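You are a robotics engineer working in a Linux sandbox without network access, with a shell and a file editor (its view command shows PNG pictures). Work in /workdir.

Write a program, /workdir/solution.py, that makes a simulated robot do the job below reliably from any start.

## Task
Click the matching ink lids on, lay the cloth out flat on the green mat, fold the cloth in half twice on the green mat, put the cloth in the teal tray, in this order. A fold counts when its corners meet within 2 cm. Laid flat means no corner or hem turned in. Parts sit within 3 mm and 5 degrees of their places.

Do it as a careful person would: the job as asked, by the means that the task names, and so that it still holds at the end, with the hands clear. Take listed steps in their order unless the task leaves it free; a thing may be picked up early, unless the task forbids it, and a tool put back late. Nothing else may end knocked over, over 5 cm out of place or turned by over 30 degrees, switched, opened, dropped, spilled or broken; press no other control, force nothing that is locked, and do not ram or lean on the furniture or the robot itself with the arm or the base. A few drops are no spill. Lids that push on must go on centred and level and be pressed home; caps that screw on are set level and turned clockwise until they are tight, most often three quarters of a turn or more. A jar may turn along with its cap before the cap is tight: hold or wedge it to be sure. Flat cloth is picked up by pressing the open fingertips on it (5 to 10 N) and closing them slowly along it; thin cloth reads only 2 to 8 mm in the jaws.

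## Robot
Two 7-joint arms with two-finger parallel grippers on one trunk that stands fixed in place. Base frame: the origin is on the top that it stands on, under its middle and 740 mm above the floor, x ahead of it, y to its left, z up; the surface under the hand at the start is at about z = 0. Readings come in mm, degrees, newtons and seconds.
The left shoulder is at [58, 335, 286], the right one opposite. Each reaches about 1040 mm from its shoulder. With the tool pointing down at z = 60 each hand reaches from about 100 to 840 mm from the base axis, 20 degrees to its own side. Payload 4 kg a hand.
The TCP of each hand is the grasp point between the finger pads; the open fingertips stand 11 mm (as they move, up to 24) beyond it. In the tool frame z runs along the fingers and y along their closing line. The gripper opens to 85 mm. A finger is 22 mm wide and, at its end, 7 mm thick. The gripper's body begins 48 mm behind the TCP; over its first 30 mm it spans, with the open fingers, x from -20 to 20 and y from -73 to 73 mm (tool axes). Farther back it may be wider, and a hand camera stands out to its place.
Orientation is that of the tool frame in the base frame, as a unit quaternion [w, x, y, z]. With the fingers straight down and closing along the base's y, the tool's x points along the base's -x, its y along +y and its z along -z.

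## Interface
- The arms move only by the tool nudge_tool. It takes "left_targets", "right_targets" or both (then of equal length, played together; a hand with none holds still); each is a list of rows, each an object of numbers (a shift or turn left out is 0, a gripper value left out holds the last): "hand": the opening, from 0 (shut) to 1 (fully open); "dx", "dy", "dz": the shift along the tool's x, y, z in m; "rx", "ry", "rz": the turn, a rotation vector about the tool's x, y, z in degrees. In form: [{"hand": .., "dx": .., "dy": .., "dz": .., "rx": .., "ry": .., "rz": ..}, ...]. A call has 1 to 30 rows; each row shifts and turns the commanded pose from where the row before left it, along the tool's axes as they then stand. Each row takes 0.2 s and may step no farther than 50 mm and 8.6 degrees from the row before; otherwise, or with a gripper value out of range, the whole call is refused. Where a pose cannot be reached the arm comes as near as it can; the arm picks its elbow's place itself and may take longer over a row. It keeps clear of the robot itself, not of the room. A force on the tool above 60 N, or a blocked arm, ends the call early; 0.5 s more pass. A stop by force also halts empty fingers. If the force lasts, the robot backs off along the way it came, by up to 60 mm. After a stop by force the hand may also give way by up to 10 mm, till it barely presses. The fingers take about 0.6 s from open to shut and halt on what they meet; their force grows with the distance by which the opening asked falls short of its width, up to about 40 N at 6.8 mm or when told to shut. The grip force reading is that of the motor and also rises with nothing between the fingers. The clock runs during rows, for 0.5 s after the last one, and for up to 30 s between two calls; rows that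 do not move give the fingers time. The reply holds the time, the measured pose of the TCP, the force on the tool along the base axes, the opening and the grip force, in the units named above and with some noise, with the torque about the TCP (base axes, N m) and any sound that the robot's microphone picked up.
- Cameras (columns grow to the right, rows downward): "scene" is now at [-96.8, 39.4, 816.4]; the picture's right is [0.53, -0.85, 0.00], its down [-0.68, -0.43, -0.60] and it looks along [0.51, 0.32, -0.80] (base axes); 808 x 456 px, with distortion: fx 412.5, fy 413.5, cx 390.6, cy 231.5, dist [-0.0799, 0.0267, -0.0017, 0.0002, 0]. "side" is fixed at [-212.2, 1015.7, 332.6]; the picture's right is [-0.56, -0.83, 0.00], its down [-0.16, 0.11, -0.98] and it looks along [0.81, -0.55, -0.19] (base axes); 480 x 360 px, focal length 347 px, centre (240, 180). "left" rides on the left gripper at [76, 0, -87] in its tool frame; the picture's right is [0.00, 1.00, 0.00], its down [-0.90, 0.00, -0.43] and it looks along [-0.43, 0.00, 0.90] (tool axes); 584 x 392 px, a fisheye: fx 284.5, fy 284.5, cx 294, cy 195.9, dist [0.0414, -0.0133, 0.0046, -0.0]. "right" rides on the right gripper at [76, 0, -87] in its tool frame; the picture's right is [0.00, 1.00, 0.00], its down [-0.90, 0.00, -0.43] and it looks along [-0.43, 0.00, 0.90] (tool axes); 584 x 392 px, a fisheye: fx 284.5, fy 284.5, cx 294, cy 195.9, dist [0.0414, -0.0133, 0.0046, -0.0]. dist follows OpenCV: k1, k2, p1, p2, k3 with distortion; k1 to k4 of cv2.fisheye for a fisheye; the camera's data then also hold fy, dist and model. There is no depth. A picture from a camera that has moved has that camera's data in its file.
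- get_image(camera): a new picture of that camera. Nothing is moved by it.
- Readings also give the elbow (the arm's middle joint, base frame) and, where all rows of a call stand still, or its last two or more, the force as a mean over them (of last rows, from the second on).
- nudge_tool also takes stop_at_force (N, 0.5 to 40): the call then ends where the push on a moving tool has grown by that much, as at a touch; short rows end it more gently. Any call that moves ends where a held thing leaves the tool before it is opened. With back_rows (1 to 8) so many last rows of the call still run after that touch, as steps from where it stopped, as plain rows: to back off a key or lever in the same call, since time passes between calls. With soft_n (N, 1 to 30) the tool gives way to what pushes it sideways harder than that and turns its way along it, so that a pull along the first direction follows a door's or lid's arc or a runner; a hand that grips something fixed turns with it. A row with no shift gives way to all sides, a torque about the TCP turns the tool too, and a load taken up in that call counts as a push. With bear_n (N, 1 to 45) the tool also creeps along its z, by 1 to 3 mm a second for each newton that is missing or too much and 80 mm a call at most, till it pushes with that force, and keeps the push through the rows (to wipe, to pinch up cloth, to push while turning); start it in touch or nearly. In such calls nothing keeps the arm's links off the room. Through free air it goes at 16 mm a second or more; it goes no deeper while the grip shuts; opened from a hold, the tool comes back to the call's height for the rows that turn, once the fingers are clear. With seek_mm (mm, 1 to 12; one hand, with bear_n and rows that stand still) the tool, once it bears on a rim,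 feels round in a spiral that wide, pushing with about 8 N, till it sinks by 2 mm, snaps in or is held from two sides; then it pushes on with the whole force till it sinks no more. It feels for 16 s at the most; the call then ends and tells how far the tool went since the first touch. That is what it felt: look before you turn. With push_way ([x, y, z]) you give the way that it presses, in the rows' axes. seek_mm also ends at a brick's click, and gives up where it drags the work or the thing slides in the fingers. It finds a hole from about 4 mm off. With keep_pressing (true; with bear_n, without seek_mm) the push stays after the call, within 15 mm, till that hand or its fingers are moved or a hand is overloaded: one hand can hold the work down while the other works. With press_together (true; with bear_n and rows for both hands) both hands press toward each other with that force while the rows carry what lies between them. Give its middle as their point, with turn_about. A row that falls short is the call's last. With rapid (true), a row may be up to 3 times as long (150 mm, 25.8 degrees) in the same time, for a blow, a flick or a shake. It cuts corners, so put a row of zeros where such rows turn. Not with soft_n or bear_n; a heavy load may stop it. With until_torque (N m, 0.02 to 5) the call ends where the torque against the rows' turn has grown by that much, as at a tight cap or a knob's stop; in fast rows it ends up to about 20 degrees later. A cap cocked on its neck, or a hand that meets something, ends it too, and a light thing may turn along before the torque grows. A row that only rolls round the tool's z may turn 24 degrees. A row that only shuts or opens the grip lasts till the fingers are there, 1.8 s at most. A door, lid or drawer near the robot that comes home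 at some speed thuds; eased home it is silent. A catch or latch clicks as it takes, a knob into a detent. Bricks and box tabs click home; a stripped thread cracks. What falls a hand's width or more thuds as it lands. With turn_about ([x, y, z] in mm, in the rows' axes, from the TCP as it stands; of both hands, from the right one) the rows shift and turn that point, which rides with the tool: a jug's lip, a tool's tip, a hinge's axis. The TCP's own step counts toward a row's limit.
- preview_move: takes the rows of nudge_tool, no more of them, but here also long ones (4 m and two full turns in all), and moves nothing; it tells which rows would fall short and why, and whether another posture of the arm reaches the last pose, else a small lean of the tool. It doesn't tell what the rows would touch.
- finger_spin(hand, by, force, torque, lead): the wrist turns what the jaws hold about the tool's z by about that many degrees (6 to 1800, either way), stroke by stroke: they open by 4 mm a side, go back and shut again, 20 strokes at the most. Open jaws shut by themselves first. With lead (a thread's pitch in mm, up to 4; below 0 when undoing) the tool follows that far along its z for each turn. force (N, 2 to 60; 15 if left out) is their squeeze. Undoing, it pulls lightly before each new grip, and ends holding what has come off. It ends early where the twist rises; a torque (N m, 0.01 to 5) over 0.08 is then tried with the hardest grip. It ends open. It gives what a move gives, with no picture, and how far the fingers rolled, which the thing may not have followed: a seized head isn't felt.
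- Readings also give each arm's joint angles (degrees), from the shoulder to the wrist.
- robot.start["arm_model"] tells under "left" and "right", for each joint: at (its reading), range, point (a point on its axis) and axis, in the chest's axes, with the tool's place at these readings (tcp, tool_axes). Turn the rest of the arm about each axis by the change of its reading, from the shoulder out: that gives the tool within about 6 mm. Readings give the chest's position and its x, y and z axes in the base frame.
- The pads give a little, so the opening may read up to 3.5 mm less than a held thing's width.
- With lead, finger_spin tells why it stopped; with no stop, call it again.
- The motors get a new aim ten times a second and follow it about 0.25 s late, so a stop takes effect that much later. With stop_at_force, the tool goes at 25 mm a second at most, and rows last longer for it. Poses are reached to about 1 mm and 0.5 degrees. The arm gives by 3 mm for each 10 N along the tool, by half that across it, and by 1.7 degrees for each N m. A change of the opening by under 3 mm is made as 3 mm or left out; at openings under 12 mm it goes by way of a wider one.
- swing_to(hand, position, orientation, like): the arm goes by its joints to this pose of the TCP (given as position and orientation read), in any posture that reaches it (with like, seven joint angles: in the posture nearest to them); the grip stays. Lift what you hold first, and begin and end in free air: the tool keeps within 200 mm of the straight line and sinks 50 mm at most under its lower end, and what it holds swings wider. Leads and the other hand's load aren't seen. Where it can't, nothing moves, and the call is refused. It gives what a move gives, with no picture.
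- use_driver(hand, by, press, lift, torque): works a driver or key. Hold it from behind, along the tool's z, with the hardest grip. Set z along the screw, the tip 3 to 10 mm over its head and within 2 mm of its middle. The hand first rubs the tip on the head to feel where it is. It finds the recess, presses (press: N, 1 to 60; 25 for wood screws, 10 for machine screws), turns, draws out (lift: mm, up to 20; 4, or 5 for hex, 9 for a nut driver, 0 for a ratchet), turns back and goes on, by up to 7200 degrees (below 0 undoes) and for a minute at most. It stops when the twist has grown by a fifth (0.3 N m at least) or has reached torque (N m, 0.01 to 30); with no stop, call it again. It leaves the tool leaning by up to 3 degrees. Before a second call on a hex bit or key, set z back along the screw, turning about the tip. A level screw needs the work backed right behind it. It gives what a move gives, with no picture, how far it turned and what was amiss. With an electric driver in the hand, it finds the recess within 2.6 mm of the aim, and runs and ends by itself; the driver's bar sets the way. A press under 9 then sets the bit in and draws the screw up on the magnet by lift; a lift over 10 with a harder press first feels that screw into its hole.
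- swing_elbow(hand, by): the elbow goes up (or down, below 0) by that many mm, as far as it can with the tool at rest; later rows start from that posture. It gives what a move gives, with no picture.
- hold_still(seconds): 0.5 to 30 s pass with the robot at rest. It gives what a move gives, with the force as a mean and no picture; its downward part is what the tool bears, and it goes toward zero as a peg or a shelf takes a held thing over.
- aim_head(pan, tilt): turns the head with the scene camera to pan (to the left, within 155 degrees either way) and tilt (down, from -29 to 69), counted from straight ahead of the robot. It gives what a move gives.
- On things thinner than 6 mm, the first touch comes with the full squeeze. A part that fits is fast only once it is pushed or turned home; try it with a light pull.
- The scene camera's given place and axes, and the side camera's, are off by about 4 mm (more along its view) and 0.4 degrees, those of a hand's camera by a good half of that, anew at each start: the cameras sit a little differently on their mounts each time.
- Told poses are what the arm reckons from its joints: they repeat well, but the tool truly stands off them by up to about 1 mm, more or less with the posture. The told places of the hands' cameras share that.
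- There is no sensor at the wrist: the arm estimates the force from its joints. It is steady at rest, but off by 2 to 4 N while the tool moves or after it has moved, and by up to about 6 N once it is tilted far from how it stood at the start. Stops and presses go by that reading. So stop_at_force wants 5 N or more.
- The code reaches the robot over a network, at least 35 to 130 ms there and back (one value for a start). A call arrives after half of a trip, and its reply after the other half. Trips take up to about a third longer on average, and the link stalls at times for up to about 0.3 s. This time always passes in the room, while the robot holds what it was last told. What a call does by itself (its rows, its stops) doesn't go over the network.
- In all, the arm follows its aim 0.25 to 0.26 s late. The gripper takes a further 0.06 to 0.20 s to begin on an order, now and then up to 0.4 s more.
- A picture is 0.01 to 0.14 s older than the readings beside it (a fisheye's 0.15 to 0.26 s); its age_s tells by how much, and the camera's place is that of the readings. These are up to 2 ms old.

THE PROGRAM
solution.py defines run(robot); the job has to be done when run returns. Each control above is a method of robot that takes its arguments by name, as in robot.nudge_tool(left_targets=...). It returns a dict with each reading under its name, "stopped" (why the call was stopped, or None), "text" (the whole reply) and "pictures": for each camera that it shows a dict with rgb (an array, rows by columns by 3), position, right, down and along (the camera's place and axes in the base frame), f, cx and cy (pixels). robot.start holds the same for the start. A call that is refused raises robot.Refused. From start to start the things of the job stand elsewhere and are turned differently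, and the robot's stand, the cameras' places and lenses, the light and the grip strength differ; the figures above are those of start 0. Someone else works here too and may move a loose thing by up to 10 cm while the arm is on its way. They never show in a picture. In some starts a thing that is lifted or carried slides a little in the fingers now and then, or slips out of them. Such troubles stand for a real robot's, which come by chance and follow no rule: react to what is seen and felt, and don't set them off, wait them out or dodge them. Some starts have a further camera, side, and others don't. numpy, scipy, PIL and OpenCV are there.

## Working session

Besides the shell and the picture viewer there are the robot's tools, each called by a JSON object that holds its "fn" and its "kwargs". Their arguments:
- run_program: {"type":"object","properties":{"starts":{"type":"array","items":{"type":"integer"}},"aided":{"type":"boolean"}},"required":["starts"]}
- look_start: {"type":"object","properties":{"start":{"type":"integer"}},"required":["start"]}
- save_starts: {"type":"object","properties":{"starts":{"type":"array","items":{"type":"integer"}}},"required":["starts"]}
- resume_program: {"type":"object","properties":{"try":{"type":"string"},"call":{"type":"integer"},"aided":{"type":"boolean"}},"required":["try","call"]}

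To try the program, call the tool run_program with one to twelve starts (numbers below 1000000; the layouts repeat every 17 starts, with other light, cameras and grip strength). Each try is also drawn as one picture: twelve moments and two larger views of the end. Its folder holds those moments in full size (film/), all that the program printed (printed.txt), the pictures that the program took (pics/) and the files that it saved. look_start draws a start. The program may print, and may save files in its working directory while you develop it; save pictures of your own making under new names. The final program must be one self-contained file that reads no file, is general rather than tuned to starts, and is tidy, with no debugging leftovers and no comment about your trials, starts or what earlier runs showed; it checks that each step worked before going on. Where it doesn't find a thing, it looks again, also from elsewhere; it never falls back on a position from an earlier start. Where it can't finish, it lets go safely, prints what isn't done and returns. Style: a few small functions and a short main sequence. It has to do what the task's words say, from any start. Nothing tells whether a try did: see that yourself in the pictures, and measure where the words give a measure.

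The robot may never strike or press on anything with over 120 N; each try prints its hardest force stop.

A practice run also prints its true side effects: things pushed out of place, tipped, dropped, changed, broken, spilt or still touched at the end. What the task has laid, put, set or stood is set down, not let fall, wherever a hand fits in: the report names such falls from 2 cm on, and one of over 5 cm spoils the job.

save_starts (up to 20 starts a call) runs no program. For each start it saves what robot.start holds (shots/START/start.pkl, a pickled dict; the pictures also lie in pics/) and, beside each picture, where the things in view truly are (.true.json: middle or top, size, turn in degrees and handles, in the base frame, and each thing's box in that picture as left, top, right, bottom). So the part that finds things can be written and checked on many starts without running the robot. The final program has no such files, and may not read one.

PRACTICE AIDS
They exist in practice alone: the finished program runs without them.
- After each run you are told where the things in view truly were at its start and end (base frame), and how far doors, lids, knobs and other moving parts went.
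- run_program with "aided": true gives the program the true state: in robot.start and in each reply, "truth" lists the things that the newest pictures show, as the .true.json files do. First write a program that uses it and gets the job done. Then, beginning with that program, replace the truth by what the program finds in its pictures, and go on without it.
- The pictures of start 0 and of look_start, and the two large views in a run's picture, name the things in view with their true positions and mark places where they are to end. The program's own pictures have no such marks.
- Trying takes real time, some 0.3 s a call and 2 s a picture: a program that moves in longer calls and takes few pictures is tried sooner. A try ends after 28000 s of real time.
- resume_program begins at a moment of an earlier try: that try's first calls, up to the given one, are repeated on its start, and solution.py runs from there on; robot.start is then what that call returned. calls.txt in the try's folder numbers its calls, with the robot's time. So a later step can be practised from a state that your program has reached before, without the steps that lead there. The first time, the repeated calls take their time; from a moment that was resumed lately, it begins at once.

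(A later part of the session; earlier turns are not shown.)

```bash
cd /workdir; cat dev/lids.py; cat dev/s.sh; cat dev/stage.py; ls
```

```text
# ---------------------------------------------------------------- the ink lids

COLOURS = ('red', 'green', 'blue')
LID = ((39, 0), (39, 16))                    # outlines as squares: side and height, mm
PAD = ((39, 10), (39, 17), (29, 25.5))
LID_ON_PAD = ((39, 10), (39, 33))
BLOCK = (190, 56)
PAD_PITCH = 65
PAD_RISE = 17                                # a seated lid is this much higher than a lying one


class Ink:
    """The places of the pads and of the loose lids, by colour."""

    def __init__(self, pads, lids):
        self.pads, self.lids = pads, lids
        first, last = max(combinations(pads.values(), 2), key=lambda ends: gap(*ends))
        self.middle, self.yaw = (first + last) / 2, heading(last - first)

    def from_block(self, points):
        """How far points lie outside the block, in mm; below 0 on it."""
        over = np.abs((points - self.middle) @ np.array([way(self.yaw), way(self.yaw + 90)]).T) - (95, 28)
        return over.max(-1)

    def room(self, points, colour):
        """How near the points come to the block or to a lid of another colour."""
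        others = [gap(points, xy).min() - 24 for c, xy in self.lids.items() if c != colour]
        return min([self.from_block(points).min(), *others])


def colour_spots(view, colour):
    """The middle of each patch of an ink colour, and how clearly it shows the dark rim of a pad."""
    lines = cv2.morphologyEx(np.log(view.rgb.max(2) + 4), cv2.MORPH_BLACKHAT, view.disc(11))
    patches = view.blobs(view.tidied(view.tidied(view.coloured(colour), 1, 3), 7, 13), 450, 4200)
    inner = lambda middle: gap(view.xy, middle) < 17
    middles = [view.xy[patch].mean(0) for patch in patches]
    return [(middle, np.percentile(lines[inner(middle)], 92)) for middle in middles]


def row_misfit(spots):
    """How far three spots are from being the row of pads, in mm."""
    first, middle, last = min(((a, b, c) for i in range(3) for a, b, c in [np.roll(spots, i, 0)]),
                              key=lambda r: gap((r[0] + r[2]) / 2, r[1]))
    return gap((first + last) / 2, middle) + abs(gap(first, last) - 2 * PAD_PITCH) / 2


def ink_things(picture, z=17):
    """The pads and lids that a picture shows, or None if it doesn't show the row of pads."""
    view = View(picture, (450, 350), 400, z, 1.5)
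    spots = [colour_spots(view, colour) for colour in COLOURS]
    cost = lambda three: row_misfit([s[0] for s in three]) - 10 * min(sum(s[1] for s in three), 1)
    pads = min(product(*spots), key=cost, default=None)
    if pads is None or row_misfit([s[0] for s in pads]) > 14:
        return None
    lids = {colour: min((s for s in found if s is not pad), key=lambda s: gap(s[0], pad[0]))[0]
            for colour, found, pad in zip(COLOURS, spots, pads) if len(found) > 1}
    return Ink({colour: pad[0] for colour, pad in zip(COLOURS, pads)}, lids)


def fit_square(picture, colour, near, shape):
    """Place and yaw of the thing of this colour and shape that a close picture shows near a place."""
    view = View(picture, near, 60, shape[-1][1], 1.0)
    patches = view.blobs(view.tidied(view.coloured(colour), 7, 9), 500, 4200)
    if not patches:
        return None
    patch = view.inside(view.xy[min(patches, key=lambda p: gap(view.xy[p].mean(0), near))]) > -0.5
    other = np.any([view.coloured(name) for name in HUES if name != colour], 0)
    votes = patch * 1.0 - (other & ~patch) - 0.15 * ~patch

    def cover(p):
        corners = [view.drawn(rectangle(p[:2], p[2], side, side), z) for side, z in shape]
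        return np.clip(view.inside(np.vstack(corners)) / 1.5 + 0.5, 0, 1)

    loss = lambda p: -(cover(p) * votes).sum()
    start = min((np.r_[view.xy[patch].mean(0), yaw] for yaw in range(0, 90, 10)), key=loss)
    best = optimize.minimize(loss, start, method='Nelder-Mead', options={
        'initial_simplex': start + np.vstack([np.zeros(3), np.diag([3, 3, 6])]), 'xatol': 0.1, 'fatol': 0.2}).x
    covered = cover(best) > 0.5
    fit_square.q = ((covered & patch).sum() / covered.sum(), (covered & patch).sum() / patch.sum(), view.seen[covered].mean())  #DBG
    log('   fit', colour, best, np.round(fit_square.q, 2).tolist())  #DBG
    whole = view.seen[covered].mean() > 0.97 and (covered & patch).sum() > 0.5 * covered.sum()
    return (best[:2], best[2]) if whole else None


def find_ink(arms, colour=None):
    """Look for the pads, and for the lid of a colour, from one place after another."""
    found = None
    for xy, z, yaw in (((450, 420), 260, 20), ((470, 300), 280, -10), ((400, 480), 230, 50)):
        arms.go(L, raised(arms.aim[L], 130), pose(xy, z, yaw))
        for camera in ('scene', L):
            ink = ink_things(arms.look(camera))
            log('   ink', ink and (np.round(list(ink.pads.values())).tolist(), {c: np.round(v).tolist() for c, v in ink.lids.items()}))  #DBG
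            if ink and colour in (None, *ink.lids):
                return ink
            found = ink or found
    if not found:
        raise Trouble('the ink pads cannot be found')
    return found


def raised(p, z):
    return np.array([*p[:2], max(p[2], z), *p[3:]])


def lid_pose(xy, rise, yaw, tilt):
    """The pose of a hand that holds a lid whose foot is at the height rise."""
    return pose(xy, rise + 10 + 11 * abs(np.sin(np.radians(tilt))), yaw, tilt, beyond=15)


def lid_grasp(ink, colour, xy, yaws):
    """The yaw at the lid, the yaw at its pad and the tilt for both: in reach, with room for the fingers."""
    options = []
    for yaw, pad_yaw in product(yaws, (ink.yaw, ink.yaw + 180)):
        fingers = np.vstack([rectangle(xy + side * way(yaw + 90), yaw, 22, 9) for side in (-31, 31)])
        tilt = next((t for t in range(0, -36, -1) if reaches(L, lid_pose(xy, 0, yaw, t))
                     and reaches(L, lid_pose(ink.pads[colour], PAD_RISE, pad_yaw, t))), None)
        if tilt is not None:
            tight = max(0, 5 - ink.room(fingers, colour))
            options.append((3 * tight - tilt + 0.05 * (abs(wrap(yaw - 20)) + abs(wrap(pad_yaw - 20))), yaw, pad_yaw, tilt))
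    if not options:
        raise Trouble(f'the {colour} lid lies out of reach')
    return min(options)[1:]


def close_look(arms, colour, shape, xy, yaw, tilt):
    """Hover short of a place and fit the square thing there, from a second spot if need be."""
    for back, aside in ((42, 0), (30, 20), (55, -20)):
        if not arms.go(L, lid_pose(xy - back * way(yaw) + aside * way(yaw + 90), 45, yaw, tilt)):
            raise Trouble(f'the hand was stopped near the {colour} lid or pad')
        picture = arms.look(L)
        found = fit_square(picture, colour, xy, shape)
        if found:
            return *found, picture
    raise Trouble(f'the {colour} lid or pad is no longer where it was')


def upside_down(picture, xy, z):
    """Whether the lid shows the dark lines of its hollow side."""
    view = View(picture, xy, 30, z, 1.0)
    lines = cv2.morphologyEx(np.log(view.rgb.max(2) + 4), cv2.MORPH_BLACKHAT, view.disc(15))
    log('   hollow', 100 * np.percentile(lines[gap(view.xy, xy) < 18], 90))  #DBG
    return np.percentile(lines[gap(view.xy, xy) < 18], 90) > 0.28


def pick_lid(arms, ink, colour):
    """Take the lid by two sides; returns the yaw and tilt with which it goes on its pad, and whether it is upside down."""
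    xy = ink.lids.get(colour, ink.pads[colour])
    rise = 20 if ink.from_block(xy) < -5 else 0
    shape = [(side, z + rise) for side, z in LID]
    yaw, _, tilt = lid_grasp(ink, colour, xy, [outward(L, xy)])
    arms.go(L, (lid_pose(xy, 90, yaw, tilt), 52))
    for _ in range(4):
        seen, turn, picture = close_look(arms, colour, shape, xy, yaw, tilt)
        better, pad_yaw, tilt = lid_grasp(ink, colour, seen, turn + 90 * np.arange(4))
        steady = gap(seen, xy) < 8 and abs(wrap(better - yaw)) < 8
        xy, yaw = seen, better
        if steady:
            break
    arms.go(L, lid_pose(xy, rise + 24, yaw, tilt))
    if not arms.go(L, lid_pose(xy, rise, yaw, tilt), step=5, stop_at_force=9):
        arms.go(L, arms.aim[L] + [0, 0, 2, 0, 0, 0])
    arms.go(L, (arms.aim[L], 0))
    if not holds_lid(arms):
        raise Trouble(f'the {colour} lid was missed')
    return pad_yaw, tilt, not rise and upside_down(picture, xy, LID[1][1])


def holds_lid(arms):
    return 35 < arms.opening(L) < 43


def carry_lid(arms, xy, yaw, tilt):
    """Carry the lid low, just clear of the other things."""
    above = lid_pose(xy, 45, yaw, tilt)
    arms.go(L, raised(arms.aim[L], above[2]), above, step=30)
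    if not holds_lid(arms):
        raise Trouble('a lid slipped from the fingers')


def press_lid(arms, xy, yaw, tilt):
    """Lower the lid onto its pad, feel for the fit and press; true if it clicked home."""
    arms.go(L, lid_pose(xy, 38, yaw, tilt), lid_pose(xy, PAD_RISE + 13, yaw, tilt), step=15)
    arms.heard = ''
    arms.go(L, lid_pose(xy, PAD_RISE - 3, yaw, tilt), step=2, stop_at_force=6)
    downward = attitude(yaw, tilt).inv().apply([0, 0, -1]).tolist()
    entered = lambda: arms.pose(L)[2] < lid_pose(xy, PAD_RISE + 5, yaw, tilt)[2]
    plain, seek = {}, {'seek_mm': 6}
    for manner in (plain, seek, plain) if entered() or 'snap' in arms.heard else (seek, plain):
        arms.nudge({L: [{}] * 8}, bear_n=20, push_way=downward, **manner)
        arms.ease(L)
        if 'snap' in arms.heard:
            return True
    return False


def set_lid_aside(arms, ink, mat, colour, tilt):
    """Put the lid down on a free spot of the mat, where it settles level; returns the spot and the hand's yaw."""
    spots = [mat.at(a, b) for a in (-130, -80, -30) for b in (-50, 10, 70, 130)]
    spot = max(spots, key=lambda xy: min(ink.room(xy[None], colour), 120) - 0.3 * gap(xy, SHOULDER[L][:2]))
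    yaw = outward(L, spot) + 90
    carry_lid(arms, spot, yaw, tilt)
    arms.go(L, lid_pose(spot, 2, yaw, tilt), step=5, stop_at_force=6)
    return spot, yaw


def turn_over(arms, xy, yaw):
    """Turn a lid that lies between the fingers onto its side, and from there upright."""
    at = lambda z, tilt, opening: (pose(xy, z, yaw, tilt, beyond=19), opening)
    for before, after in ((13, 24), (22, 14)):
        arms.go(L, (arms.aim[L], 54))
        arms.go(L, at(30, arms.aim[L][4], 54), at(30, -35, 54), at(before, -35, 54), step=10)
        arms.go(L, at(before, -35, 0))
        if not holds_lid(arms):
            return
        arms.go(L, at(40, -35, 0), at(40, 55, 0), step=15)
        arms.go(L, at(after, 55, 0), step=3, stop_at_force=6)
        arms.look('side')  #DBG


def put_lid_on(arms, mat, colour):
    ink = find_ink(arms, colour)
    yaw, tilt, hollow = pick_lid(arms, ink, colour)
    if hollow or P.get('flip') and not P.update(flip=False):  #DBG
    #if hollow:
        turn_over(arms, *set_lid_aside(arms, ink, mat, colour, tilt))
        raise Trouble(f'the {colour} lid lay upside down')
    pad = ink.pads[colour]
    try:
        for _ in range(2):
            carry_lid(arms, pad - 42 * way(yaw), yaw, tilt)
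            pad, turn, _ = close_look(arms, colour, PAD, pad, yaw, tilt)
            yaw += wrap(turn - yaw, 90)
            if holds_lid(arms) and press_lid(arms, pad, yaw, tilt):
                return
        raise Trouble(f'the {colour} lid did not click')
    except Trouble:
        if holds_lid(arms):
            set_lid_aside(arms, ink, mat, colour, tilt)
        raise


def let_go_of_lid(arms):
    arms.go(L, (arms.aim[L], 54))
    arms.go(L, raised(arms.aim[L], 100))


def put_lids_on(arms, mat):
    for colour in COLOURS:
        for tries_left in range(7, -1, -1):
            try:
                put_lid_on(arms, mat, colour)
                break
            except Trouble as trouble:
                log('TROUBLE', trouble)  #DBG
                if not tries_left:
                    raise
            finally:
                let_go_of_lid(arms)
    return find_ink(arms)
cd /workdir; for d in $(ls -d runs/$1_* | sort -t t -k3 -n); do echo "== $d"; python3 - $d <<'PY'
import sys,re
out=[];t=0
for l in open(sys.argv[1]+'/log.txt'):
    m=re.match(r'\[\d+\] t=([\d.]+)',l)
    if m: t=int(float(m.group(1)))
    if l.startswith('PARAM'): out.append(l.strip()[6:40])
    elif l.startswith('TROUBLE'): out.append('T:'+l[8:].strip())
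    elif l.startswith('PASS'): out.append('P'+re.search(r'\[.*?\]',l).group(0).replace('.0','').replace(' ',''))
    elif l.startswith('SLIDE'): out.append('s')
    elif l.startswith('BRUSH'): out.append('b')
    elif l.startswith('NOTE lost'): out.append('lost')
    elif l.startswith('PEEK shaken'): out.append('SHAKE')
    elif l.startswith('GRIP'): out.append('g'+'/'.join(re.findall(r'(?:\(|GRIP )([\d.]+)(?:,| |$)',l.strip())))
    elif l.startswith('NOTE strip'): out.append('jut'+l.split()[-1]+'@'+l.split()[2])
    elif l.startswith('VERDICT beyond'): out.append('bey'+l[15:].strip())
    elif l.startswith('VERDICT'): 
        m=re.search(r'\] \[.*?\] (\[.*?\]) ([\d.]+) .* rumpled ([\d.]+)',l); out.append(f"V{max(map(abs,eval(m.group(1)))):.0f}/{float(m.group(2)):.0f}/{float(m.group(3)):.0f}")
    elif l.startswith('STAGE'):
        m=re.search(r'pairs (\[.*?\]) all (\d+)',l); n=' '.join(w for w in l.split()[1:3] if w.isupper())
        out.append(('\n  ' if n in('FLAT','LIDS') else '')+f"{n}({t}"+((' '+(m.group(1).replace('.0','') if 'STRIP' in n else m.group(2))) if m and n!='FLAT' else '')+')')
    elif l.startswith('FAILED'): out.append(l.strip())
    elif 'passed its limit' in l or 'blocked' in l: out.append('!'+l.split()[0])
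print(' '.join(out))
PY
done
# python3 dev/stage.py RUN SIZE 'from-regex' 'to-regex' [starts] : one row per start, looks between two log marks (last occurrence of from)
import pickle,cv2,numpy as np,sys,glob,re
sys.path.insert(0,'/workdir/dev'); from geo import project
from top import top
run,S,a,b=sys.argv[1],int(sys.argv[2]),sys.argv[3],sys.argv[4]
dirs=[f'runs/{run}_start{s}' for s in sys.argv[5].split(',')] if len(sys.argv)>5 and sys.argv[5]!='-' else sorted(glob.glob(f'runs/{run}_*'),key=lambda d:int(d.split('start')[1]))
half=int(sys.argv[6]) if len(sys.argv)>6 else 190
back=int(sys.argv[7]) if len(sys.argv)>7 else 1
def crop(f):
    pic,truth,rd=pickle.load(open(f,'rb')); c=truth['cloth']
    if f.endswith(('left.pkl','right.pkl')):
        if pic['position'][2]>300: return cv2.resize(top(f,half,2*half/S),(S,S))
        im=pic['rgb'][:,:,::-1].copy(); uv=project(pic,np.array(c['own_corners'],float))
        for i,q in enumerate(uv):
            if np.all(np.abs(q)<2000): pt=tuple(q.round().astype(int).tolist()); cv2.circle(im,pt,1,(0,0,255),-1)
        im=cv2.resize(im[110:350,174:414] if pic['position'][2]<190 else im[0:392,98:490],(S,S),interpolation=cv2.INTER_CUBIC)
    else:
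        uv=project(pic,np.array(c['own_corners']+[c['centre']],float)); m=uv[-1]
        rr=max(np.abs(uv-m).max()*1.3,55); s=S/(2*rr)
        im=cv2.warpAffine(pic['rgb'][:,:,::-1],np.array([[s,0,S/2-s*m[0]],[0,s,S/2-s*m[1]]]),(S,S),flags=cv2.INTER_CUBIC)
        for i,q in enumerate(uv[:4]):
            pt=tuple(((q-m)*s+S/2).astype(int).tolist()); cv2.circle(im,pt,2,(0,0,255),-1); cv2.putText(im,str(i),(pt[0]+4,pt[1]),0,0.45,(0,0,255),1)
    cv2.putText(im,f.split('/')[1][9:]+' '+f.split('look')[1][:-4],(4,14),0,0.45,(0,255,255),1); return im
rows=[]
for d in dirs:
    ls=open(d+'/log.txt').read().split('\n'); st=[i for i,l in enumerate(ls) if re.match(a,l)]
    if not st: continue
    i=st[0]; j=next((k for k in range(i+1,len(ls)) if re.match(b,ls[k])),len(ls))
    pics=[(k,m) for k,l in enumerate(ls) for m in [re.match(r'\[(\d+)\] picture (\w+)',l)] if m]
    pre=[m for k,m in pics if k<i]
    sel=(pre[-back:] if back else [])+[m for k,m in pics if i<=k<=j]
    rows.append([crop(f'{d}/look{int(m.group(1)):03d}_{m.group(2)}.pkl') for m in sel])
W=1800//S; n=min(max(map(len,rows)),W); per=max(1,W//n); blank=rows[0][0]*0
rows=[r[k:k+n] for r in rows for k in range(0,max(len(r),1),n)]
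rows=[r+[blank]*(n-len(r)) for r in rows]
while len(rows)%per: rows.append([blank]*n)
cv2.imwrite('/tmp/a.png',np.vstack([np.hstack(sum(rows[i:i+per],[])) for i in range(0,len(rows),per)]))
__pycache__
dev
pics
runs
shots
solution.py
start0
```

```bash
cd /workdir; bash dev/s.sh 121; bash dev/s.sh 118
```

```text
== runs/121_start1
False 62 T:a lid slipped from the fingers 
  LIDS(103) P[-1,0] g9.9/3.2 P[0,1] g5.3/4.8 s s s 
  FLAT(260) g4.4/2.8 V10/4/104 STRIP(294 [3, 10]) jut-300.9@178.9 g2.8 STRIP(316 [14, 36]) jut5.5@97.7 g3.2 STRIP(336 [15, 40]) jut23.0@90.0 g12.9 STRIP(350 [15, 36]) jut23.0@90.0 g12.9 STRIP(363 [15, 35]) jut21.9@90.0 g2.3 PACKET(388 213) bey[3.9, 0.0] V66/19/745 P[-1,0] g2.8 SHAKE P[0,-1] g6.4/8.5 P[0,1] g5.5 SHAKE P[-1,0] g5.3/6.0 P[-1,0] g8.1/6.4 P[1,0] g4.4/9.7 P[0,-1] g2.3/7.1 s s FAILED time cap
== runs/121_start3
True 62 T:the red lid lay upside down T:the red lid lay upside down 
  LIDS(167) P[-1,0] g6.0/2.4 P[1,0] g8.8/0.0 P[0,1] g2.7/6.0 s s s s s 
  FLAT(365) g3.6/2.7 V10/6/0 STRIP(400 [3, 15]) jut-292.4@179.8 g2.4 STRIP(423 [3, 22]) jut25.9@90.9 g2.7 PACKET(445 7) bey[0.0, 0.0] V7/5/0 g3.6 TRAY(474 11) V18/7/0 DONE(478)
== runs/121_start5
True 56 T:the red lid lay upside down T:a lid slipped from the fingers T:the red lid lay upside down 
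  LIDS(187) P[-1,0] g5.9/5.9 P[0,1] g2.6/6.9 s s s s 
  FLAT(376) g2.6/3.3 V4/5/0 STRIP(409 [4, 10]) jut-291.9@180.0 g4.0 STRIP(430 [4, 9]) jut21.5@96.4 g2.3 PACKET(455 47) bey[1.0, 14.3] V15/22/220 P[0,1] g7.6 SHAKE P[-1,0] g5.3/3.3 ![250] ![251] P[0,1] g5.9/8.2 ![268] P[0,-1] g5.9/5.6 P[0,1] g7.9/5.3 ![300] P[0,-1] g7.6/8.2 P[0,1] FAILED time cap
== runs/121_start6
False 56 
  LIDS(85) P[-1,0] g9.2/3.0 P[0,1] g3.3/6.3 s s s s 
  FLAT(264) g3.0/3.0 V3/4/0 STRIP(296 [16, 7]) jut-295.1@180.9 g3.0 STRIP(319 [16, 15]) jut27.8@91.4 g3.0 PACKET(342 19) bey[1.9, 3.1] V3/5/740 P[0,-1] g4.4 SHAKE P[0,-1] g5.2/7.0 lost P[0,-1] g4.8/4.8 s s s s b s P[0,1] g1.5/3.3 lost s s s s b b s P[-1,0] g5.5/4.8 FAILED time cap
== runs/121_start7
False 56 
  LIDS(83) P[-1,0] g7.6/8.0 P[0,-1] g8.0/4.0 s s s 
  FLAT(267) g2.8/2.8 V5/5/0 STRIP(303 [7, 22]) jut-295.5@179.7 g2.8 STRIP(322 [7, 20]) jut26.5@90.9 g2.4 PACKET(350 17) bey[0.0, 2.2] V7/7/0 g3.6 TRAY(380 11) V10/8/0 DONE(384)
== runs/121_start8
True 56 T:the red lid lay upside down T:the red lid lay upside down 
  LIDS(163) P[-1,0] g8.2/4.3 P[0,1] g2.3/3.9 s 
  FLAT(290) g3.5/2.7 V5/4/0 STRIP(322 [2, 10]) jut-294.8@179.1 g2.3 STRIP(343 [2, 27]) jut38.3@87.5 P[1,0] g5.5 SHAKE P[0,-1] g5.5 SHAKE P[0,1] g3.9/2.7 P[-1,0] ![233] g30.0/31.2 P[0,1] g3.1/2.7 P[-1,0] g5.1 SHAKE P[0,1] g3.9/6.2 P[0,1] g3.1 SHAKE FAILED the cloth does not lie flat 630.4
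== runs/121_start9
False 56 T:the red lid was missed 
  LIDS(88) P[-1,0] g6.0/10.8 P[0,1] g4.8/3.9 s s s s b b s P[0,-1] g6.3/2.4 P[0,1] g6.0 SHAKE P[0,-1] g5.7/5.7 P[0,1] g3.3 SHAKE P[0,1] g5.1/6.3 P[0,1] g2.1 SHAKE FAILED the cloth does not lie flat 531.7
== runs/121_start10
True 56 T:the red lid lay upside down T:the red lid lay upside down 
  LIDS(180) P[-1,0] g8.8/6.5 P[0,1] g6.0/8.0 s s s s 
  FLAT(369) g3.2/3.6 V8/5/0 STRIP(402 [2, 4]) jut-292.9@180.0 g6.8 STRIP(424 [2, 23]) jut34.0@89.7 g6.0 PACKET(451 35) bey[1.1, 0.0] V5/5/83 g2.0 TRAY(481 25) V9/7/83 DONE(503)
== runs/121_start12
False 62 
  LIDS(97) P[0,-1] g7.6/4.4 P[-1,0] g3.1/4.4 P[0,1] g3.6/5.2 ![116] s 
  FLAT(264) g3.6/2.7 V23/16/0 BAD STRIP(297 [12, 24]) P[0,1] g6.3/2.7 P[0,-1] g5.2/3.1 P[0,1] g4.8 SHAKE P[0,1] g5.2/6.1 ![195] s s s s b b b s P[0,-1] g4.8/2.3 s s 
  FLAT(623) g3.6/4.4 V17/12/0 BAD STRIP(655 [8, 26]) P[0,1] g5.2/5.2 P[0,-1] FAILED time cap
== runs/121_start14
True 62 T:the red lid lay upside down T:the red lid lay upside down 
  LIDS(169) P[-1,0] g8.8/6.4 P[0,1] g3.2/4.8 s s P[1,0] g3.2 SHAKE P[0,-1] g10.0/5.6 s s s s b b b s s P[0,1] g8.0/2.4 s 
  FLAT(574) g2.4/0.0 V101/10/488 BAD STRIP(603 [241, 244]) P[0,-1] g6.0/4.8 s s s 
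  FLAT(688) FAILED time cap
== runs/121_start15
False 56 
  LIDS(81) P[-1,0] g3.6/6.3 P[1,0] g7.1/5.2 lost P[0,1] ![102] g16.0/18.1 s s 
  FLAT(232) g4.4/4.4 V6/7/0 STRIP(265 [5, 4]) jut-298.2@179.3 g4.4 STRIP(288 [7, 20]) jut24.2@90.3 g4.0 PACKET(316 18) bey[6.1, 6.9] V8/10/0 g4.0 TRAY(348 16) V15/5/0 DONE(352)
== runs/121_start16
False 56 
  LIDS(88) P[-1,0] g7.6/6.7 P[0,1] g2.8/2.8 s s s s 
  FLAT(289) g4.5/3.1 V6/3/0 STRIP(321 [11, 5]) jut-294.4@180.0 g2.8 STRIP(343 [10, 14]) jut31.5@91.6 g13.7 STRIP(356 [10, 14]) jut31.1@91.4 g14.3 STRIP(369 [10, 14]) jut29.9@91.4 g3.1 PACKET(391 9) bey[0.0, 0.0] V7/7/0 g3.9 TRAY(423 14) V12/4/0 DONE(442)
== runs/118_start0
{'passes': 6, 'rounds': 6, 'inset' 
  LIDS(71) P[-1,0] g5.9/4.1 P[0,1] g6.7/4.8 s s 
  FLAT(199) g4.4/3.0 STRIP(231 [2, 9]) V5/5/0 jut-291.9@179.5 g3.0 STRIP(253 [3, 17]) jut27.9@90.4 g3.0 PACKET(280 13) V12/12/0 g3.3 TRAY(311 12) V21/7/0 DONE(311)
== runs/118_start1
{'passes': 6, 'rounds': 6, 'inset' T:a lid slipped from the fingers T:the green lid did not click T:the green lid did not click T:the green lid did not click T:the green lid did not click T:the green lid did not click FAILED the green lid did not click 409.5
== runs/118_start2
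{'passes': 6, 'rounds': 6, 'inset' 
  LIDS(82) P[-1,0] g3.1/4.1 P[0,1] g4.4/4.8 s s s 
  FLAT(239) g2.7/3.7 STRIP(276 [5, 10]) V9/4/0 jut-298.6@180.3 g2.7 STRIP(298 [5, 23]) jut20.4@91.3 g2.4 PACKET(325 9) V9/10/0 g4.1 ![179] TRAY(346 8) V15/6/0 g4.1 TRAY(377 8) V14/4/0 DONE(396)
== runs/118_start3
{'passes': 6, 'rounds': 6, 'inset' 
  LIDS(82) P[-1,0] g4.8/6.0 P[0,1] g2.7/3.6 s s s s 
  FLAT(245) g2.7/4.1 STRIP(278 [5, 17]) V8/4/0 jut-323.3@180.8 g0.0 STRIP(294 [4, 11]) V12/8/0 jut-326.1@181.5 g0.0 STRIP(310 [4, 9]) V19/6/0 P[0,1] g12.1/6.5 P[0,-1] g5.6/3.2 P[0,1] g10.9/11.6 P[0,-1] g4.4/6.5 P[0,1] g6.5/6.8 P[0,-1] g5.3/4.8 s s 
  FLAT(603) g3.6/2.7 STRIP(632 [4, 3]) V10/5/0 jut-321.0@179.5 g2.7 STRIP(656 [4, 2]) jut23.3@90.8 g0.0 STRIP(672 [4, 2]) jut21.5@91.1 g0.0 STRIP(690 [4, 2]) jut20.7@90.7 g0.0 STRIP(707 [4, 2]) jut21.1@90.7 g0.0 STRIP(721 [4, 2]) FAILED the cloth is not folded 722.4
== runs/118_start4
{'passes': 6, 'rounds': 6, 'inset' 
  LIDS(81) P[-1,0] g4.8/6.5 P[0,1] g2.9/3.1 s 
  FLAT(197) g3.6/2.9 STRIP(232 [3, 6]) V5/6/0 jut-292.9@179.1 g2.9 STRIP(255 [2, 13]) jut32.0@91.5 g2.4 PACKET(288 11) V6/7/0 g4.1 TRAY(318 8) V15/4/0 DONE(318)
== runs/118_start5
{'passes': 6, 'rounds': 6, 'inset' 
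  LIDS(93) P[-1,0] g5.3/3.6 P[0,1] g2.0/1.7 s s 
  FLAT(221) g2.6/3.6 STRIP(251 [3, 7]) V4/5/0 jut-295.3@180.3 g4.0 STRIP(274 [3, 10]) jut38.2@87.6 g0.0 STRIP(289 [3, 10]) jut37.0@87.1 g8.2 STRIP(315 [32, 198]) P[-1,0] g5.6/0.3 P[-1,0] ![173] g5.6/5.6 P[-1,0] g7.9/6.3 P[0,1] g3.3/5.6 s s s 
  FLAT(536) g3.3/3.3 STRIP(566 [51, 11]) V10/15/0 jut-297.2@180.7 g2.6 STRIP(587 [39, 14]) jut25.3@88.7 g12.5 PACKET(614 136) V42/35/1089 FAILED the cloth is not folded 616.3
== runs/118_start7
{'passes': 6, 'rounds': 6, 'inset' 
  LIDS(73) P[-1,0] g7.2/6.0 P[-1,0] g6.4/7.2 P[0,-1] g4.8/2.4 s s 
  FLAT(249) g2.8/3.6 STRIP(280 [6, 9]) V9/6/0 jut-297.4@180.5 g0.0 STRIP(296 [6, 9]) V16/6/0 jut-299.4@181.1 g2.8 STRIP(316 [6, 18]) jut20.4@91.5 g2.4 PACKET(344 29) V10/25/0 P[0,1] g0.0/6.8 P[1,0] g0.0/4.4 P[0,1] g0.0/6.4 P[1,0] g0.0/7.6 P[0,1] g0.0/6.4 P[0,1] g2.8/4.0 lost FAILED the cloth does not lie flat 477.7
== runs/118_start9
{'passes': 6, 'rounds': 6, 'inset' 
  LIDS(75) P[-1,0] g4.8/7.2 P[1,0] g2.4/4.8 P[0,-1] g5.7/2.7 s s 
  FLAT(279) g3.6/4.5 STRIP(311 [4, 6]) V6/7/0 jut-262.8@180.3 g2.7 STRIP(331 [3, 6]) jut36.8@89.2 g27.6 ![167] ![169] ![171] STRIP(364 [3, 8]) jut36.3@87.5 g27.6 STRIP(396 [3, 7]) jut35.1@87.3 g27.6 ![191] STRIP(421 [4, 13]) jut37.7@86.9 g27.6 ![199] STRIP(445 [4, 6]) jut36.4@86.8 g27.9 P[1,0] g0.0/2.4 P[0,1] g0.0/6.9 P[1,0] g0.0/4.8 P[0,1] g0.0/6.9 P[1,0] g0.0/6.0 P[0,1] g2.7/6.9 lost FAILED the cloth does not lie flat 626.7
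== runs/118_start11
{'passes': 6, 'rounds': 6, 'inset' 
  LIDS(79) P[-1,0] g2.3/3.6 P[0,1] g6.8/5.9 s s s 
  FLAT(212) g2.9/2.3 STRIP(244 [3, 3]) V8/4/0 jut-298.7@180.9 g2.3 STRIP(266 [2, 3]) jut25.6@91.1 g2.9 PACKET(296 24) V15/8/0 g4.0 TRAY(330 19) V12/6/0 DONE(330)
== runs/118_start12
{'passes': 6, 'rounds': 6, 'inset' T:the red lid did not click T:the red lid did not click T:the red lid did not click T:the hand was stopped near the red lid or pad T:the red lid did not click T:the red lid did not click FAILED the red lid did not click 401.6
== runs/118_start13
{'passes': 6, 'rounds': 6, 'inset' 
  LIDS(92) P[-1,0] g9.1/19.5 P[0,1] g3.5/6.4 s s s s 
  FLAT(256) g3.5/2.9 STRIP(289 [2, 5]) V10/6/0 jut-298.1@180.3 g2.4 STRIP(311 [2, 14]) jut29.2@90.0 g2.9 PACKET(338 7) V9/8/0 g6.1 TRAY(369 8) V17/5/0 DONE(369)
== runs/118_start14
{'passes': 6, 'rounds': 6, 'inset' 
  LIDS(85) FAILED the block of ink pads cannot be found 96.4
```

```bash
cd /workdir; grep -n -B4 -A3 "GRIP 12.9\|GRIP 13.7" runs/121_start1/log.txt runs/121_start16/log.txt | cut -c1-260 | head -40; for s in 1 3 5 6 7 8 10 15 16; do echo == $s; grep "STAGE FLAT\|STAGE STRIP\|STAGE PACKET\|NOTE strip\|NOTE touch" runs/121_start$s/log.txt | sed 's/NOTE touch \([0-9.]*\).*/edge \1/' | cut -c1-130 | head -9; done
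```

```text
runs/121_start1/log.txt-261-NOTE strip 90.0 [277.0, 158.0] 23.0
runs/121_start1/log.txt-262-[166] t=339.9 l n=12 p=[480.4, 715.1, 4.0, 59.1, 5.5, -71.0] F=[-2.9, -4.4, -3.3] w=37.5 gf=0.1 
runs/121_start1/log.txt-263-[167] t=341.7 l n=6 p=[510.5, 684.3, 2.3, 59.8, 1.4, -85.1] F=[-0.9, -4.4, -4.4] w=38.0 gf=0.1 
runs/121_start1/log.txt-264-[168] t=344.4 l n=4 p=[510.5, 684.5, 2.3, 59.7, 1.5, -85.1] F=[-0.9, -4.7, -4.3] w=12.9 gf=24.6 
runs/121_start1/log.txt:265:GRIP 12.9 depth 17.0
runs/121_start1/log.txt-266-[169] t=345.7 l n=1 p=[510.5, 684.5, 2.2, 59.8, 1.5, -85.0] F=[-1.0, -4.6, -4.4] w=37.5 gf=0.0 
runs/121_start1/log.txt-267-[170] t=348.1 l n=8 p=[480.8, 712.5, 168.9, 54.9, 11.6, -41.1] F=[-0.8, -4.6, -1.8] w=37.5 gf=0.0 
runs/121_start1/log.txt-268-[171] t=350.3 l n=7 p=[583.5, 487.3, 301.3, 45.0, 10.4, -0.1] F=[0.2, -3.7, -2.0] w=84.9 gf=0.0 r n=7 p=[329.7, -200.9, 244.4, 19.9, -0.1, 0.0] F=[-0.1, -1.4, 0.1] w=85.1 gf=0.0 
--
runs/121_start1/log.txt-272-NOTE strip 90.0 [277.0, 158.0] 23.0
runs/121_start1/log.txt-273-[173] t=353.6 l n=12 p=[479.5, 715.3, 3.2, 59.2, 5.4, -70.9] F=[-0.9, -4.6, -2.6] w=38.0 gf=0.1 
runs/121_start1/log.txt-274-[174] t=355.4 l n=6 p=[509.7, 684.0, 2.3, 59.8, 1.4, -85.2] F=[0.9, -4.6, -3.3] w=38.0 gf=0.1 
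runs/121_start1/log.txt-275-[175] t=358.1 l n=4 p=[509.4, 684.1, 2.2, 59.8, 1.4, -85.2] F=[0.8, -4.7, -3.4] w=12.9 gf=25.5 
runs/121_start1/log.txt:276:GRIP 12.9 depth 17.0
runs/121_start1/log.txt-277-[176] t=359.2 l n=1 p=[509.4, 684.1, 2.1, 59.8, 1.4, -85.2] F=[0.8, -4.6, -3.5] w=37.5 gf=0.0 
runs/121_start1/log.txt-278-[177] t=361.4 l n=8 p=[479.8, 711.9, 168.7, 54.9, 12.0, -41.2] F=[-1.2, -4.9, -1.4] w=37.5 gf=0.1 
runs/121_start1/log.txt-279-[178] t=363.7 l n=7 p=[583.7, 486.7, 301.0, 45.1, 10.4, 0.0] F=[0.6, -4.2, -3.2] w=84.9 gf=0.0 r n=7 p=[329.8, -200.9, 244.4, 19.9, -0.1, 0.0] F=[-0.6, -0.3, -0.8] w=85.1 gf=0.0 
--
runs/121_start16/log.txt-243-NOTE strip 91.6 [277.0, 158.0] 31.5
runs/121_start16/log.txt-244-[161] t=347.1 l n=11 p=[421.3, 727.2, 2.5, 60.5, 5.3, -70.5] F=[0.9, -1.0, 0.7] w=38.4 gf=0.1 
runs/121_start16/log.txt-245-[162] t=349.0 l n=6 p=[452.8, 697.7, 1.4, 61.1, 1.3, -85.1] F=[0.7, 0.9, 0.1] w=38.4 gf=0.1 
runs/121_start16/log.txt-246-[163] t=351.2 l n=4 p=[452.5, 698.0, 1.1, 61.1, 1.2, -85.1] F=[0.4, -0.1, 0.1] w=13.7 gf=26.9 
runs/121_start16/log.txt:247:GRIP 13.7 depth 24.9
runs/121_start16/log.txt-248-[164] t=352.2 l n=1 p=[452.5, 698.0, 1.1, 61.1, 1.3, -85.1] F=[0.4, -0.1, -0.1] w=37.5 gf=0.1 
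runs/121_start16/log.txt-249-[165] t=354.4 l n=8 p=[421.9, 725.8, 166.7, 56.2, 11.6, -40.9] F=[1.3, -1.1, 0.3] w=37.5 gf=0.1 
runs/121_start16/log.txt-250-[166] t=356.4 l n=6 p=[546.4, 527.6, 300.3, 45.0, 10.3, 0.2] F=[0.4, 1.3, 0.4] w=84.8 gf=0.1 r n=6 p=[329.1, -199.5, 242.7, 20.1, 0.6, -0.1] F=[-1.1, 0.3, 0.0] w=85.1 gf=0.1 
== 1
edge 222.2
edge 222.2
STAGE FLAT [[113, -153, 3], [-163, -151, 3], [-164, 165, 3], [111, 163, 3]] pairs [276.0, 275.0] all 422 open 1.0
STAGE STRIP [[106, -161, 5], [-171, -141, 4], [-170, -151, 3], [107, -158, 4]] pairs [3.0, 10.0] all 279 open 0.5
NOTE strip 178.9 [277.0, 158.0] -300.9
STAGE STRIP [[-40, -45, 8], [-54, 231, 0], [-86, 214, 1], [-33, -54, 14]] pairs [14.0, 36.0] all 286 open 0.5
NOTE strip 97.7 [277.0, 158.0] 5.5
STAGE STRIP [[-38, -18, 8], [-13, 247, -20], [-51, 239, -10], [-32, -30, 15]] pairs [15.0, 40.0] all 280 open 0.5
NOTE strip 90.0 [277.0, 158.0] 23.0
== 3
edge 218.3
edge 218.1
STAGE FLAT [[116, -158, 4], [-157, -154, 16], [-161, 157, 3], [111, 159, 3]] pairs [273.0, 272.0] all 420 open 1.0
STAGE STRIP [[116, -153, 10], [-156, -148, 17], [-161, -151, 3], [115, -151, 8]] pairs [3.0, 15.0] all 277 open 0.5
NOTE strip 179.8 [277.0, 158.0] -292.4
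STAGE STRIP [[-54, -35, 10], [-52, 240, 10], [-56, 238, -12], [-52, -34, 8]] pairs [3.0, 22.0] all 275 open 0.5
NOTE strip 90.9 [277.0, 158.0] 25.9
STAGE PACKET [[-55, -35, 6], [-53, -33, 8], [-53, -30, 9], [-53, -35, 4]] pairs [3.0, 3.0] all 7 open 0.3
== 5
edge 217.6
edge 217.7
STAGE FLAT [[110, -158, 3], [-163, -153, 3], [-163, 160, 3], [114, 158, 3]] pairs [273.0, 276.0] all 419 open 1.0
STAGE STRIP [[116, -154, 5], [-156, -151, 5], [-166, -151, 3], [112, -153, 3]] pairs [4.0, 10.0] all 282 open 0.5
NOTE strip 180.0 [277.0, 158.0] -291.9
STAGE STRIP [[-56, -47, 5], [-84, 224, 2], [-86, 233, -1], [-57, -44, 3]] pairs [4.0, 9.0] all 282 open 0.5
NOTE strip 96.4 [277.0, 158.0] 21.5
STAGE PACKET [[-57, -47, 5], [-78, -6, 12], [-81, -11, 15], [-57, -44, 3]] pairs [3.0, 7.0] all 47 open 0.3
== 6
edge 218.2
edge 218.4
STAGE FLAT [[108, -161, 3], [-164, -154, 9], [-161, 163, 4], [116, 156, 3]] pairs [272.0, 277.0] all 421 open 1.0
STAGE STRIP [[114, -153, 17], [-159, -156, 12], [-162, -156, 6], [110, -138, 15]] pairs [16.0, 7.0] all 276 open 0.5
NOTE strip 180.9 [277.0, 158.0] -295.1
STAGE STRIP [[-58, -31, 15], [-62, 242, 10], [-63, 244, -5], [-43, -26, 15]] pairs [16.0, 15.0] all 276 open 0.5
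NOTE strip 91.4 [277.0, 158.0] 27.8
STAGE PACKET [[-59, -33, 5], [-58, -34, 7], [-59, -27, 14], [-43, -22, 5]] pairs [3.0, 19.0] all 19 open 0.3
== 7
edge 219.4
edge 219.6
STAGE FLAT [[114, -161, 8], [-156, -148, 23], [-161, 152, 3], [108, 153, 5]] pairs [270.0, 269.0] all 416 open 1.0
STAGE STRIP [[113, -154, 10], [-158, -145, 23], [-163, -152, 3], [112, -154, 3]] pairs [7.0, 22.0] all 277 open 0.5
NOTE strip 179.7 [277.0, 158.0] -295.5
STAGE STRIP [[-53, -33, 10], [-49, 240, 9], [-54, 237, -10], [-53, -33, 3]] pairs [7.0, 20.0] all 274 open 0.5
NOTE strip 90.9 [277.0, 158.0] 26.5
STAGE PACKET [[-54, -33, 8], [-52, -29, 9], [-58, -17, 7], [-52, -33, 3]] pairs [5.0, 14.0] all 17 open 0.3
== 8
edge 218.8
edge 221.1
STAGE FLAT [[117, -156, 3], [-149, -153, 9], [-153, 161, 3], [122, 158, 3]] pairs [266.0, 274.0] all 416 open 1.0
STAGE STRIP [[122, -157, 8], [-147, -154, 8], [-156, -155, 5], [121, -156, 6]] pairs [2.0, 10.0] all 278 open 0.5
NOTE strip 179.1 [277.0, 158.0] -294.8
STAGE STRIP [[-67, -15, 8], [-48, 252, -10], [-52, 238, -33], [-66, -16, 7]] pairs [2.0, 27.0] all 269 open 0.5
NOTE strip 87.5 [277.0, 158.0] 38.3
== 10
edge 216.6
edge 216.6
STAGE FLAT [[115, -160, 3], [-159, -153, 12], [-156, 152, 3], [111, 158, 4]] pairs [274.0, 267.0] all 413 open 1.0
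STAGE STRIP [[116, -153, 5], [-158, -146, 14], [-160, -148, 11], [115, -153, 3]] pairs [2.0, 4.0] all 276 open 0.5
NOTE strip 180.0 [277.0, 158.0] -292.9
STAGE STRIP [[-65, -24, 5], [-52, 249, -6], [-52, 240, -27], [-65, -24, 3]] pairs [2.0, 23.0] all 273 open 0.5
NOTE strip 89.7 [277.0, 158.0] 34.0
STAGE PACKET [[-65, -24, 5], [-58, -24, 8], [-47, -13, 30], [-65, -24, 3]] pairs [2.0, 27.0] all 35 open 0.3
== 15
edge 219.5
edge 220.0
STAGE FLAT [[112, -164, 7], [-165, -169, 3], [-161, 148, 10], [107, 151, 4]] pairs [277.0, 268.0] all 419 open 1.0
STAGE STRIP [[112, -160, 10], [-165, -159, 3], [-167, -156, 3], [108, -161, 6]] pairs [5.0, 4.0] all 279 open 0.5
NOTE strip 179.3 [277.0, 158.0] -298.2
STAGE STRIP [[-66, -35, 12], [-71, 242, 1], [-68, 231, -15], [-68, -33, 6]] pairs [7.0, 20.0] all 277 open 0.5
NOTE strip 90.3 [277.0, 158.0] 24.2
STAGE PACKET [[-68, -31, 4], [-67, -40, 9], [-72, -31, 21], [-69, -29, 3]] pairs [2.0, 16.0] all 18 open 0.3
== 16
edge 218.3
edge 218.6
STAGE FLAT [[112, -161, 3], [-163, -163, 4], [-165, 155, 3], [103, 149, 11]] pairs [274.0, 267.0] all 420 open 1.0
STAGE STRIP [[114, -155, 11], [-160, -156, 6], [-164, -156, 3], [108, -151, 3]] pairs [11.0, 5.0] all 278 open 0.5
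NOTE strip 180.0 [277.0, 158.0] -294.4
STAGE STRIP [[-59, -31, 11], [-65, 243, -3], [-64, 241, -17], [-55, -27, 3]] pairs [10.0, 14.0] all 275 open 0.5
NOTE strip 91.6 [277.0, 158.0] 31.5
STAGE STRIP [[-59, -31, 11], [-66, 243, -4], [-63, 241, -17], [-55, -27, 3]] pairs [10.0, 14.0] all 275 open 0.5
NOTE strip 91.4 [277.0, 158.0] 31.1
```

```bash
cd /workdir; grep -h -B2 "depth" runs/121_start*/log.txt | grep -v "^--" | cut -c1-150 | sed 's/p=\[[^]]*\]//' | paste - - - | cut -c1-220; grep -h -B1 "GRIP \[(16\|GRIP \[(30" runs/121_start*/log.txt | cut -c1-330; python3 dev/stage.py 121 200 'STAGE LIDS' 'STAGE FLAT|FAILED' 9,14 330 0
```

```text
[167] t=341.7 l n=6  F=[-0.9, -4.4, -4.4] w=38.0 gf=0.1 	[168] t=344.4 l n=4  F=[-0.9, -4.7, -4.3] w=12.9 gf=24.6 	GRIP 12.9 depth 17.0
[174] t=355.4 l n=6  F=[0.9, -4.6, -3.3] w=38.0 gf=0.1 	[175] t=358.1 l n=4  F=[0.8, -4.7, -3.4] w=12.9 gf=25.5 	GRIP 12.9 depth 17.0
[181] t=368.8 l n=6  F=[0.5, -3.2, -4.4] w=38.4 gf=0.2 	[182] t=371.2 l n=4  F=[0.1, -3.2, -2.4] w=2.3 gf=28.1 	GRIP 2.3 depth 15.9
[219] t=429.6 l n=6  F=[1.8, -0.6, 2.2] w=38.4 gf=0.2 	[220] t=436.0 l n=4  F=[0.6, -0.5, 3.9] w=6.0 gf=2.9 	GRIP 6.0 depth 28.1
[150] t=294.3 l n=6  F=[0.4, -2.7, -2.1] w=38.4 gf=0.1 ['stops so far: 1, the hardest at 60 N']	[151] t=301.1 l n=4  F=[0.4, -2.0, 1.0] w=4.0 gf=4.4 ['stops so far: 1, the hardest at 60 N']	GRIP 4.0 depth 18.1
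[162] t=349.0 l n=6  F=[0.7, 0.9, 0.1] w=38.4 gf=0.1 	[163] t=351.2 l n=4  F=[0.4, -0.1, 0.1] w=13.7 gf=26.9 	GRIP 13.7 depth 24.9
[169] t=361.5 l n=6  F=[0.7, -0.7, -0.5] w=38.4 gf=0.0 	[170] t=363.5 l n=4  F=[1.3, -0.9, 0.4] w=14.3 gf=25.1 	GRIP 14.3 depth 24.5
[176] t=374.0 l n=6  F=[0.1, -1.1, 0.5] w=37.5 gf=0.1 	[177] t=376.3 l n=4  F=[0.7, -0.8, 4.7] w=3.1 gf=27.0 	GRIP 3.1 depth 23.4
[215] t=428.1 l n=6  F=[1.9, 0.1, 1.6] w=37.6 gf=0.1 	[216] t=430.5 l n=4  F=[1.9, -0.9, 5.0] w=2.7 gf=29.0 	GRIP 2.7 depth 19.6
[216] t=435.1 l n=6  F=[-1.1, 1.9, -3.7] w=37.6 gf=0.2 	[217] t=436.9 l n=4  F=[-0.3, 2.0, -0.3] w=2.3 gf=44.6 	GRIP 2.3 depth 13.0
[151] t=325.1 l n=6  F=[1.0, 0.8, 1.9] w=37.7 gf=0.1 	[152] t=326.9 l n=4  F=[1.1, 0.7, 3.1] w=3.0 gf=32.6 	GRIP 3.0 depth 21.2
[148] t=327.8 l n=6  F=[1.3, 0.4, 2.2] w=38.4 gf=0.0 	[149] t=334.6 l n=4  F=[-0.3, 0.4, 3.8] w=2.4 gf=31.8 	GRIP 2.4 depth 20.1
   resync left [-4.3, 2.1, 9.6, 0.0, 0.2, 1.7]
GRIP [(16.0, np.float64(25.0)), (18.1, np.float64(15.0))]
--
   resync left [8.7, 6.9, 12.7, -0.2, -0.2, -2.4]
GRIP [(30.0, np.float64(30.0)), (31.2, np.float64(0.0))]
```

View /tmp/a.png

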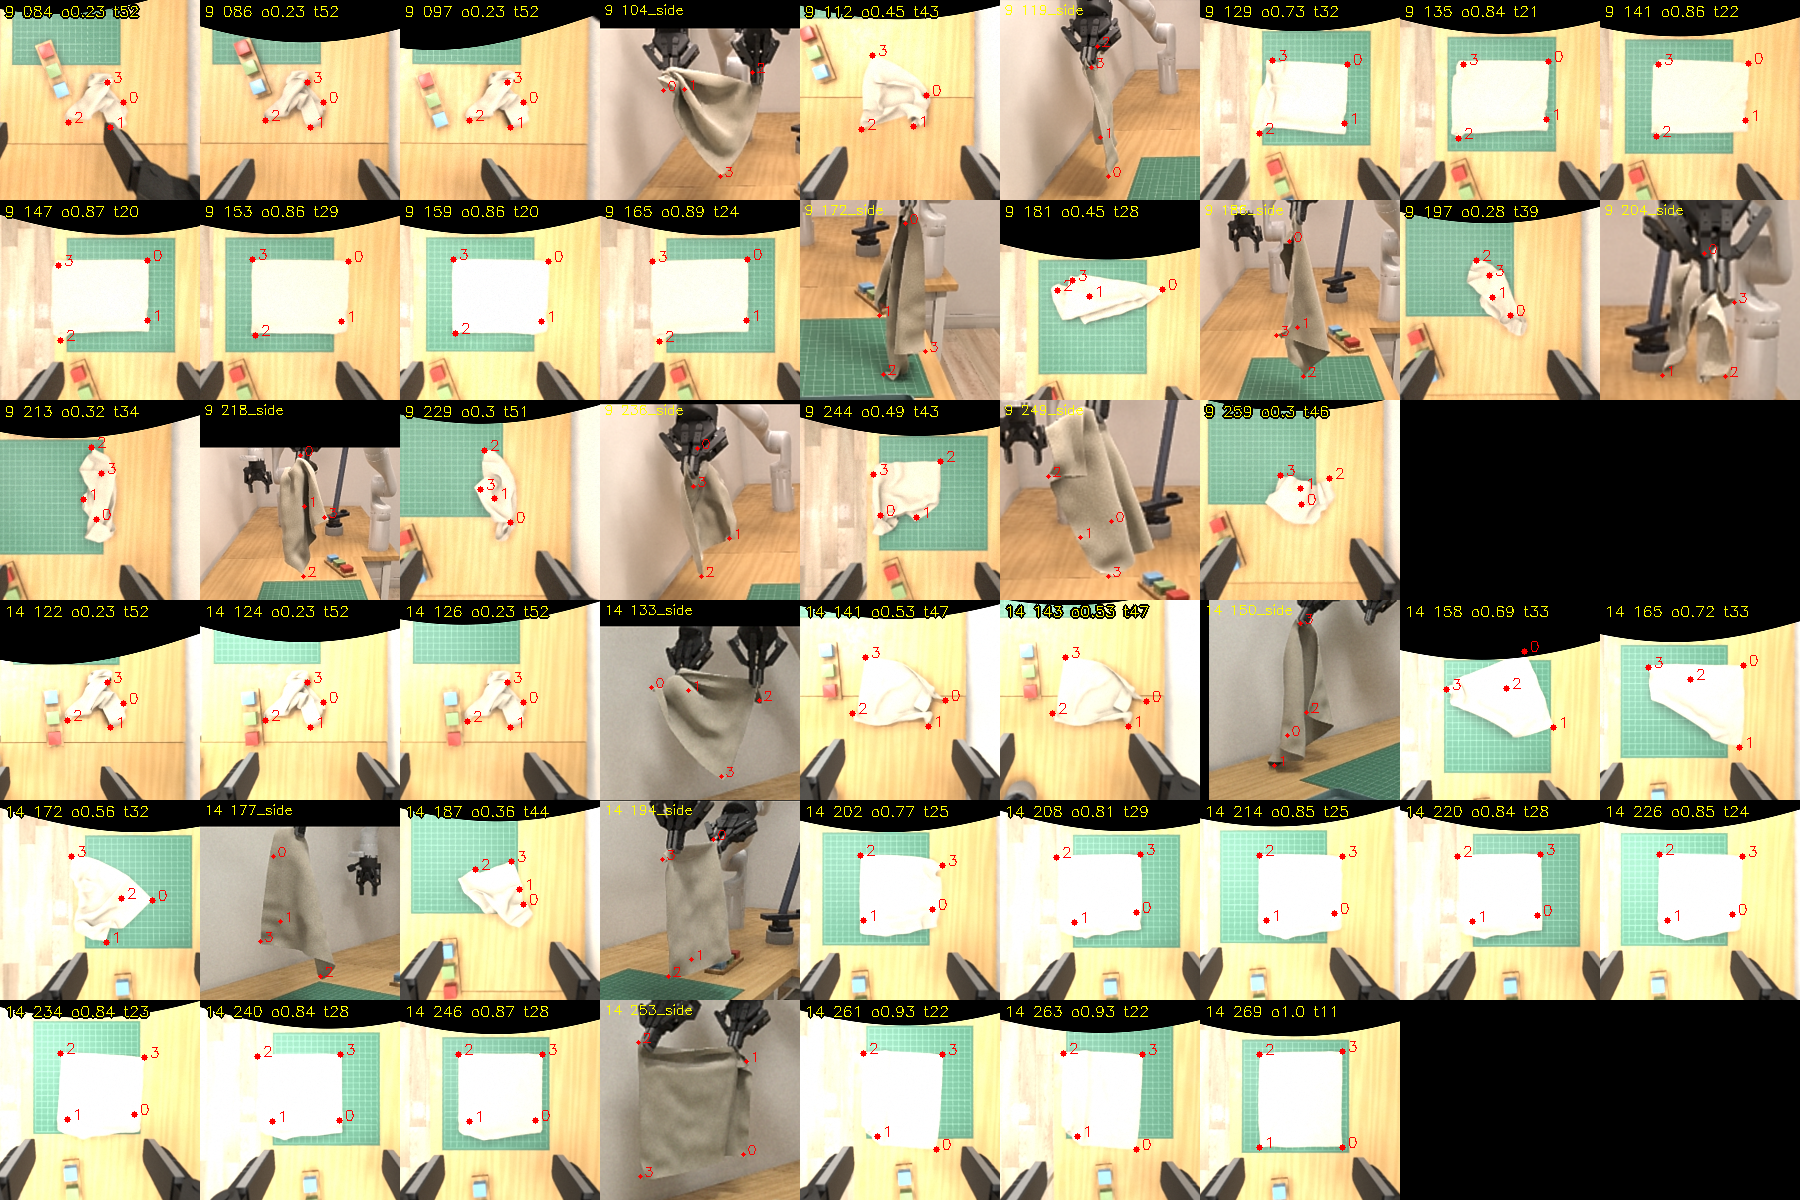

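```bash
cd /workdir; python3 dev/stage.py 121 150 'STAGE PACKET|STAGE BAD|NOTE strip 87.5' 'FAILED|SLIDE' 1,5,6,8,12 330 1
```

```text
(no output)
```

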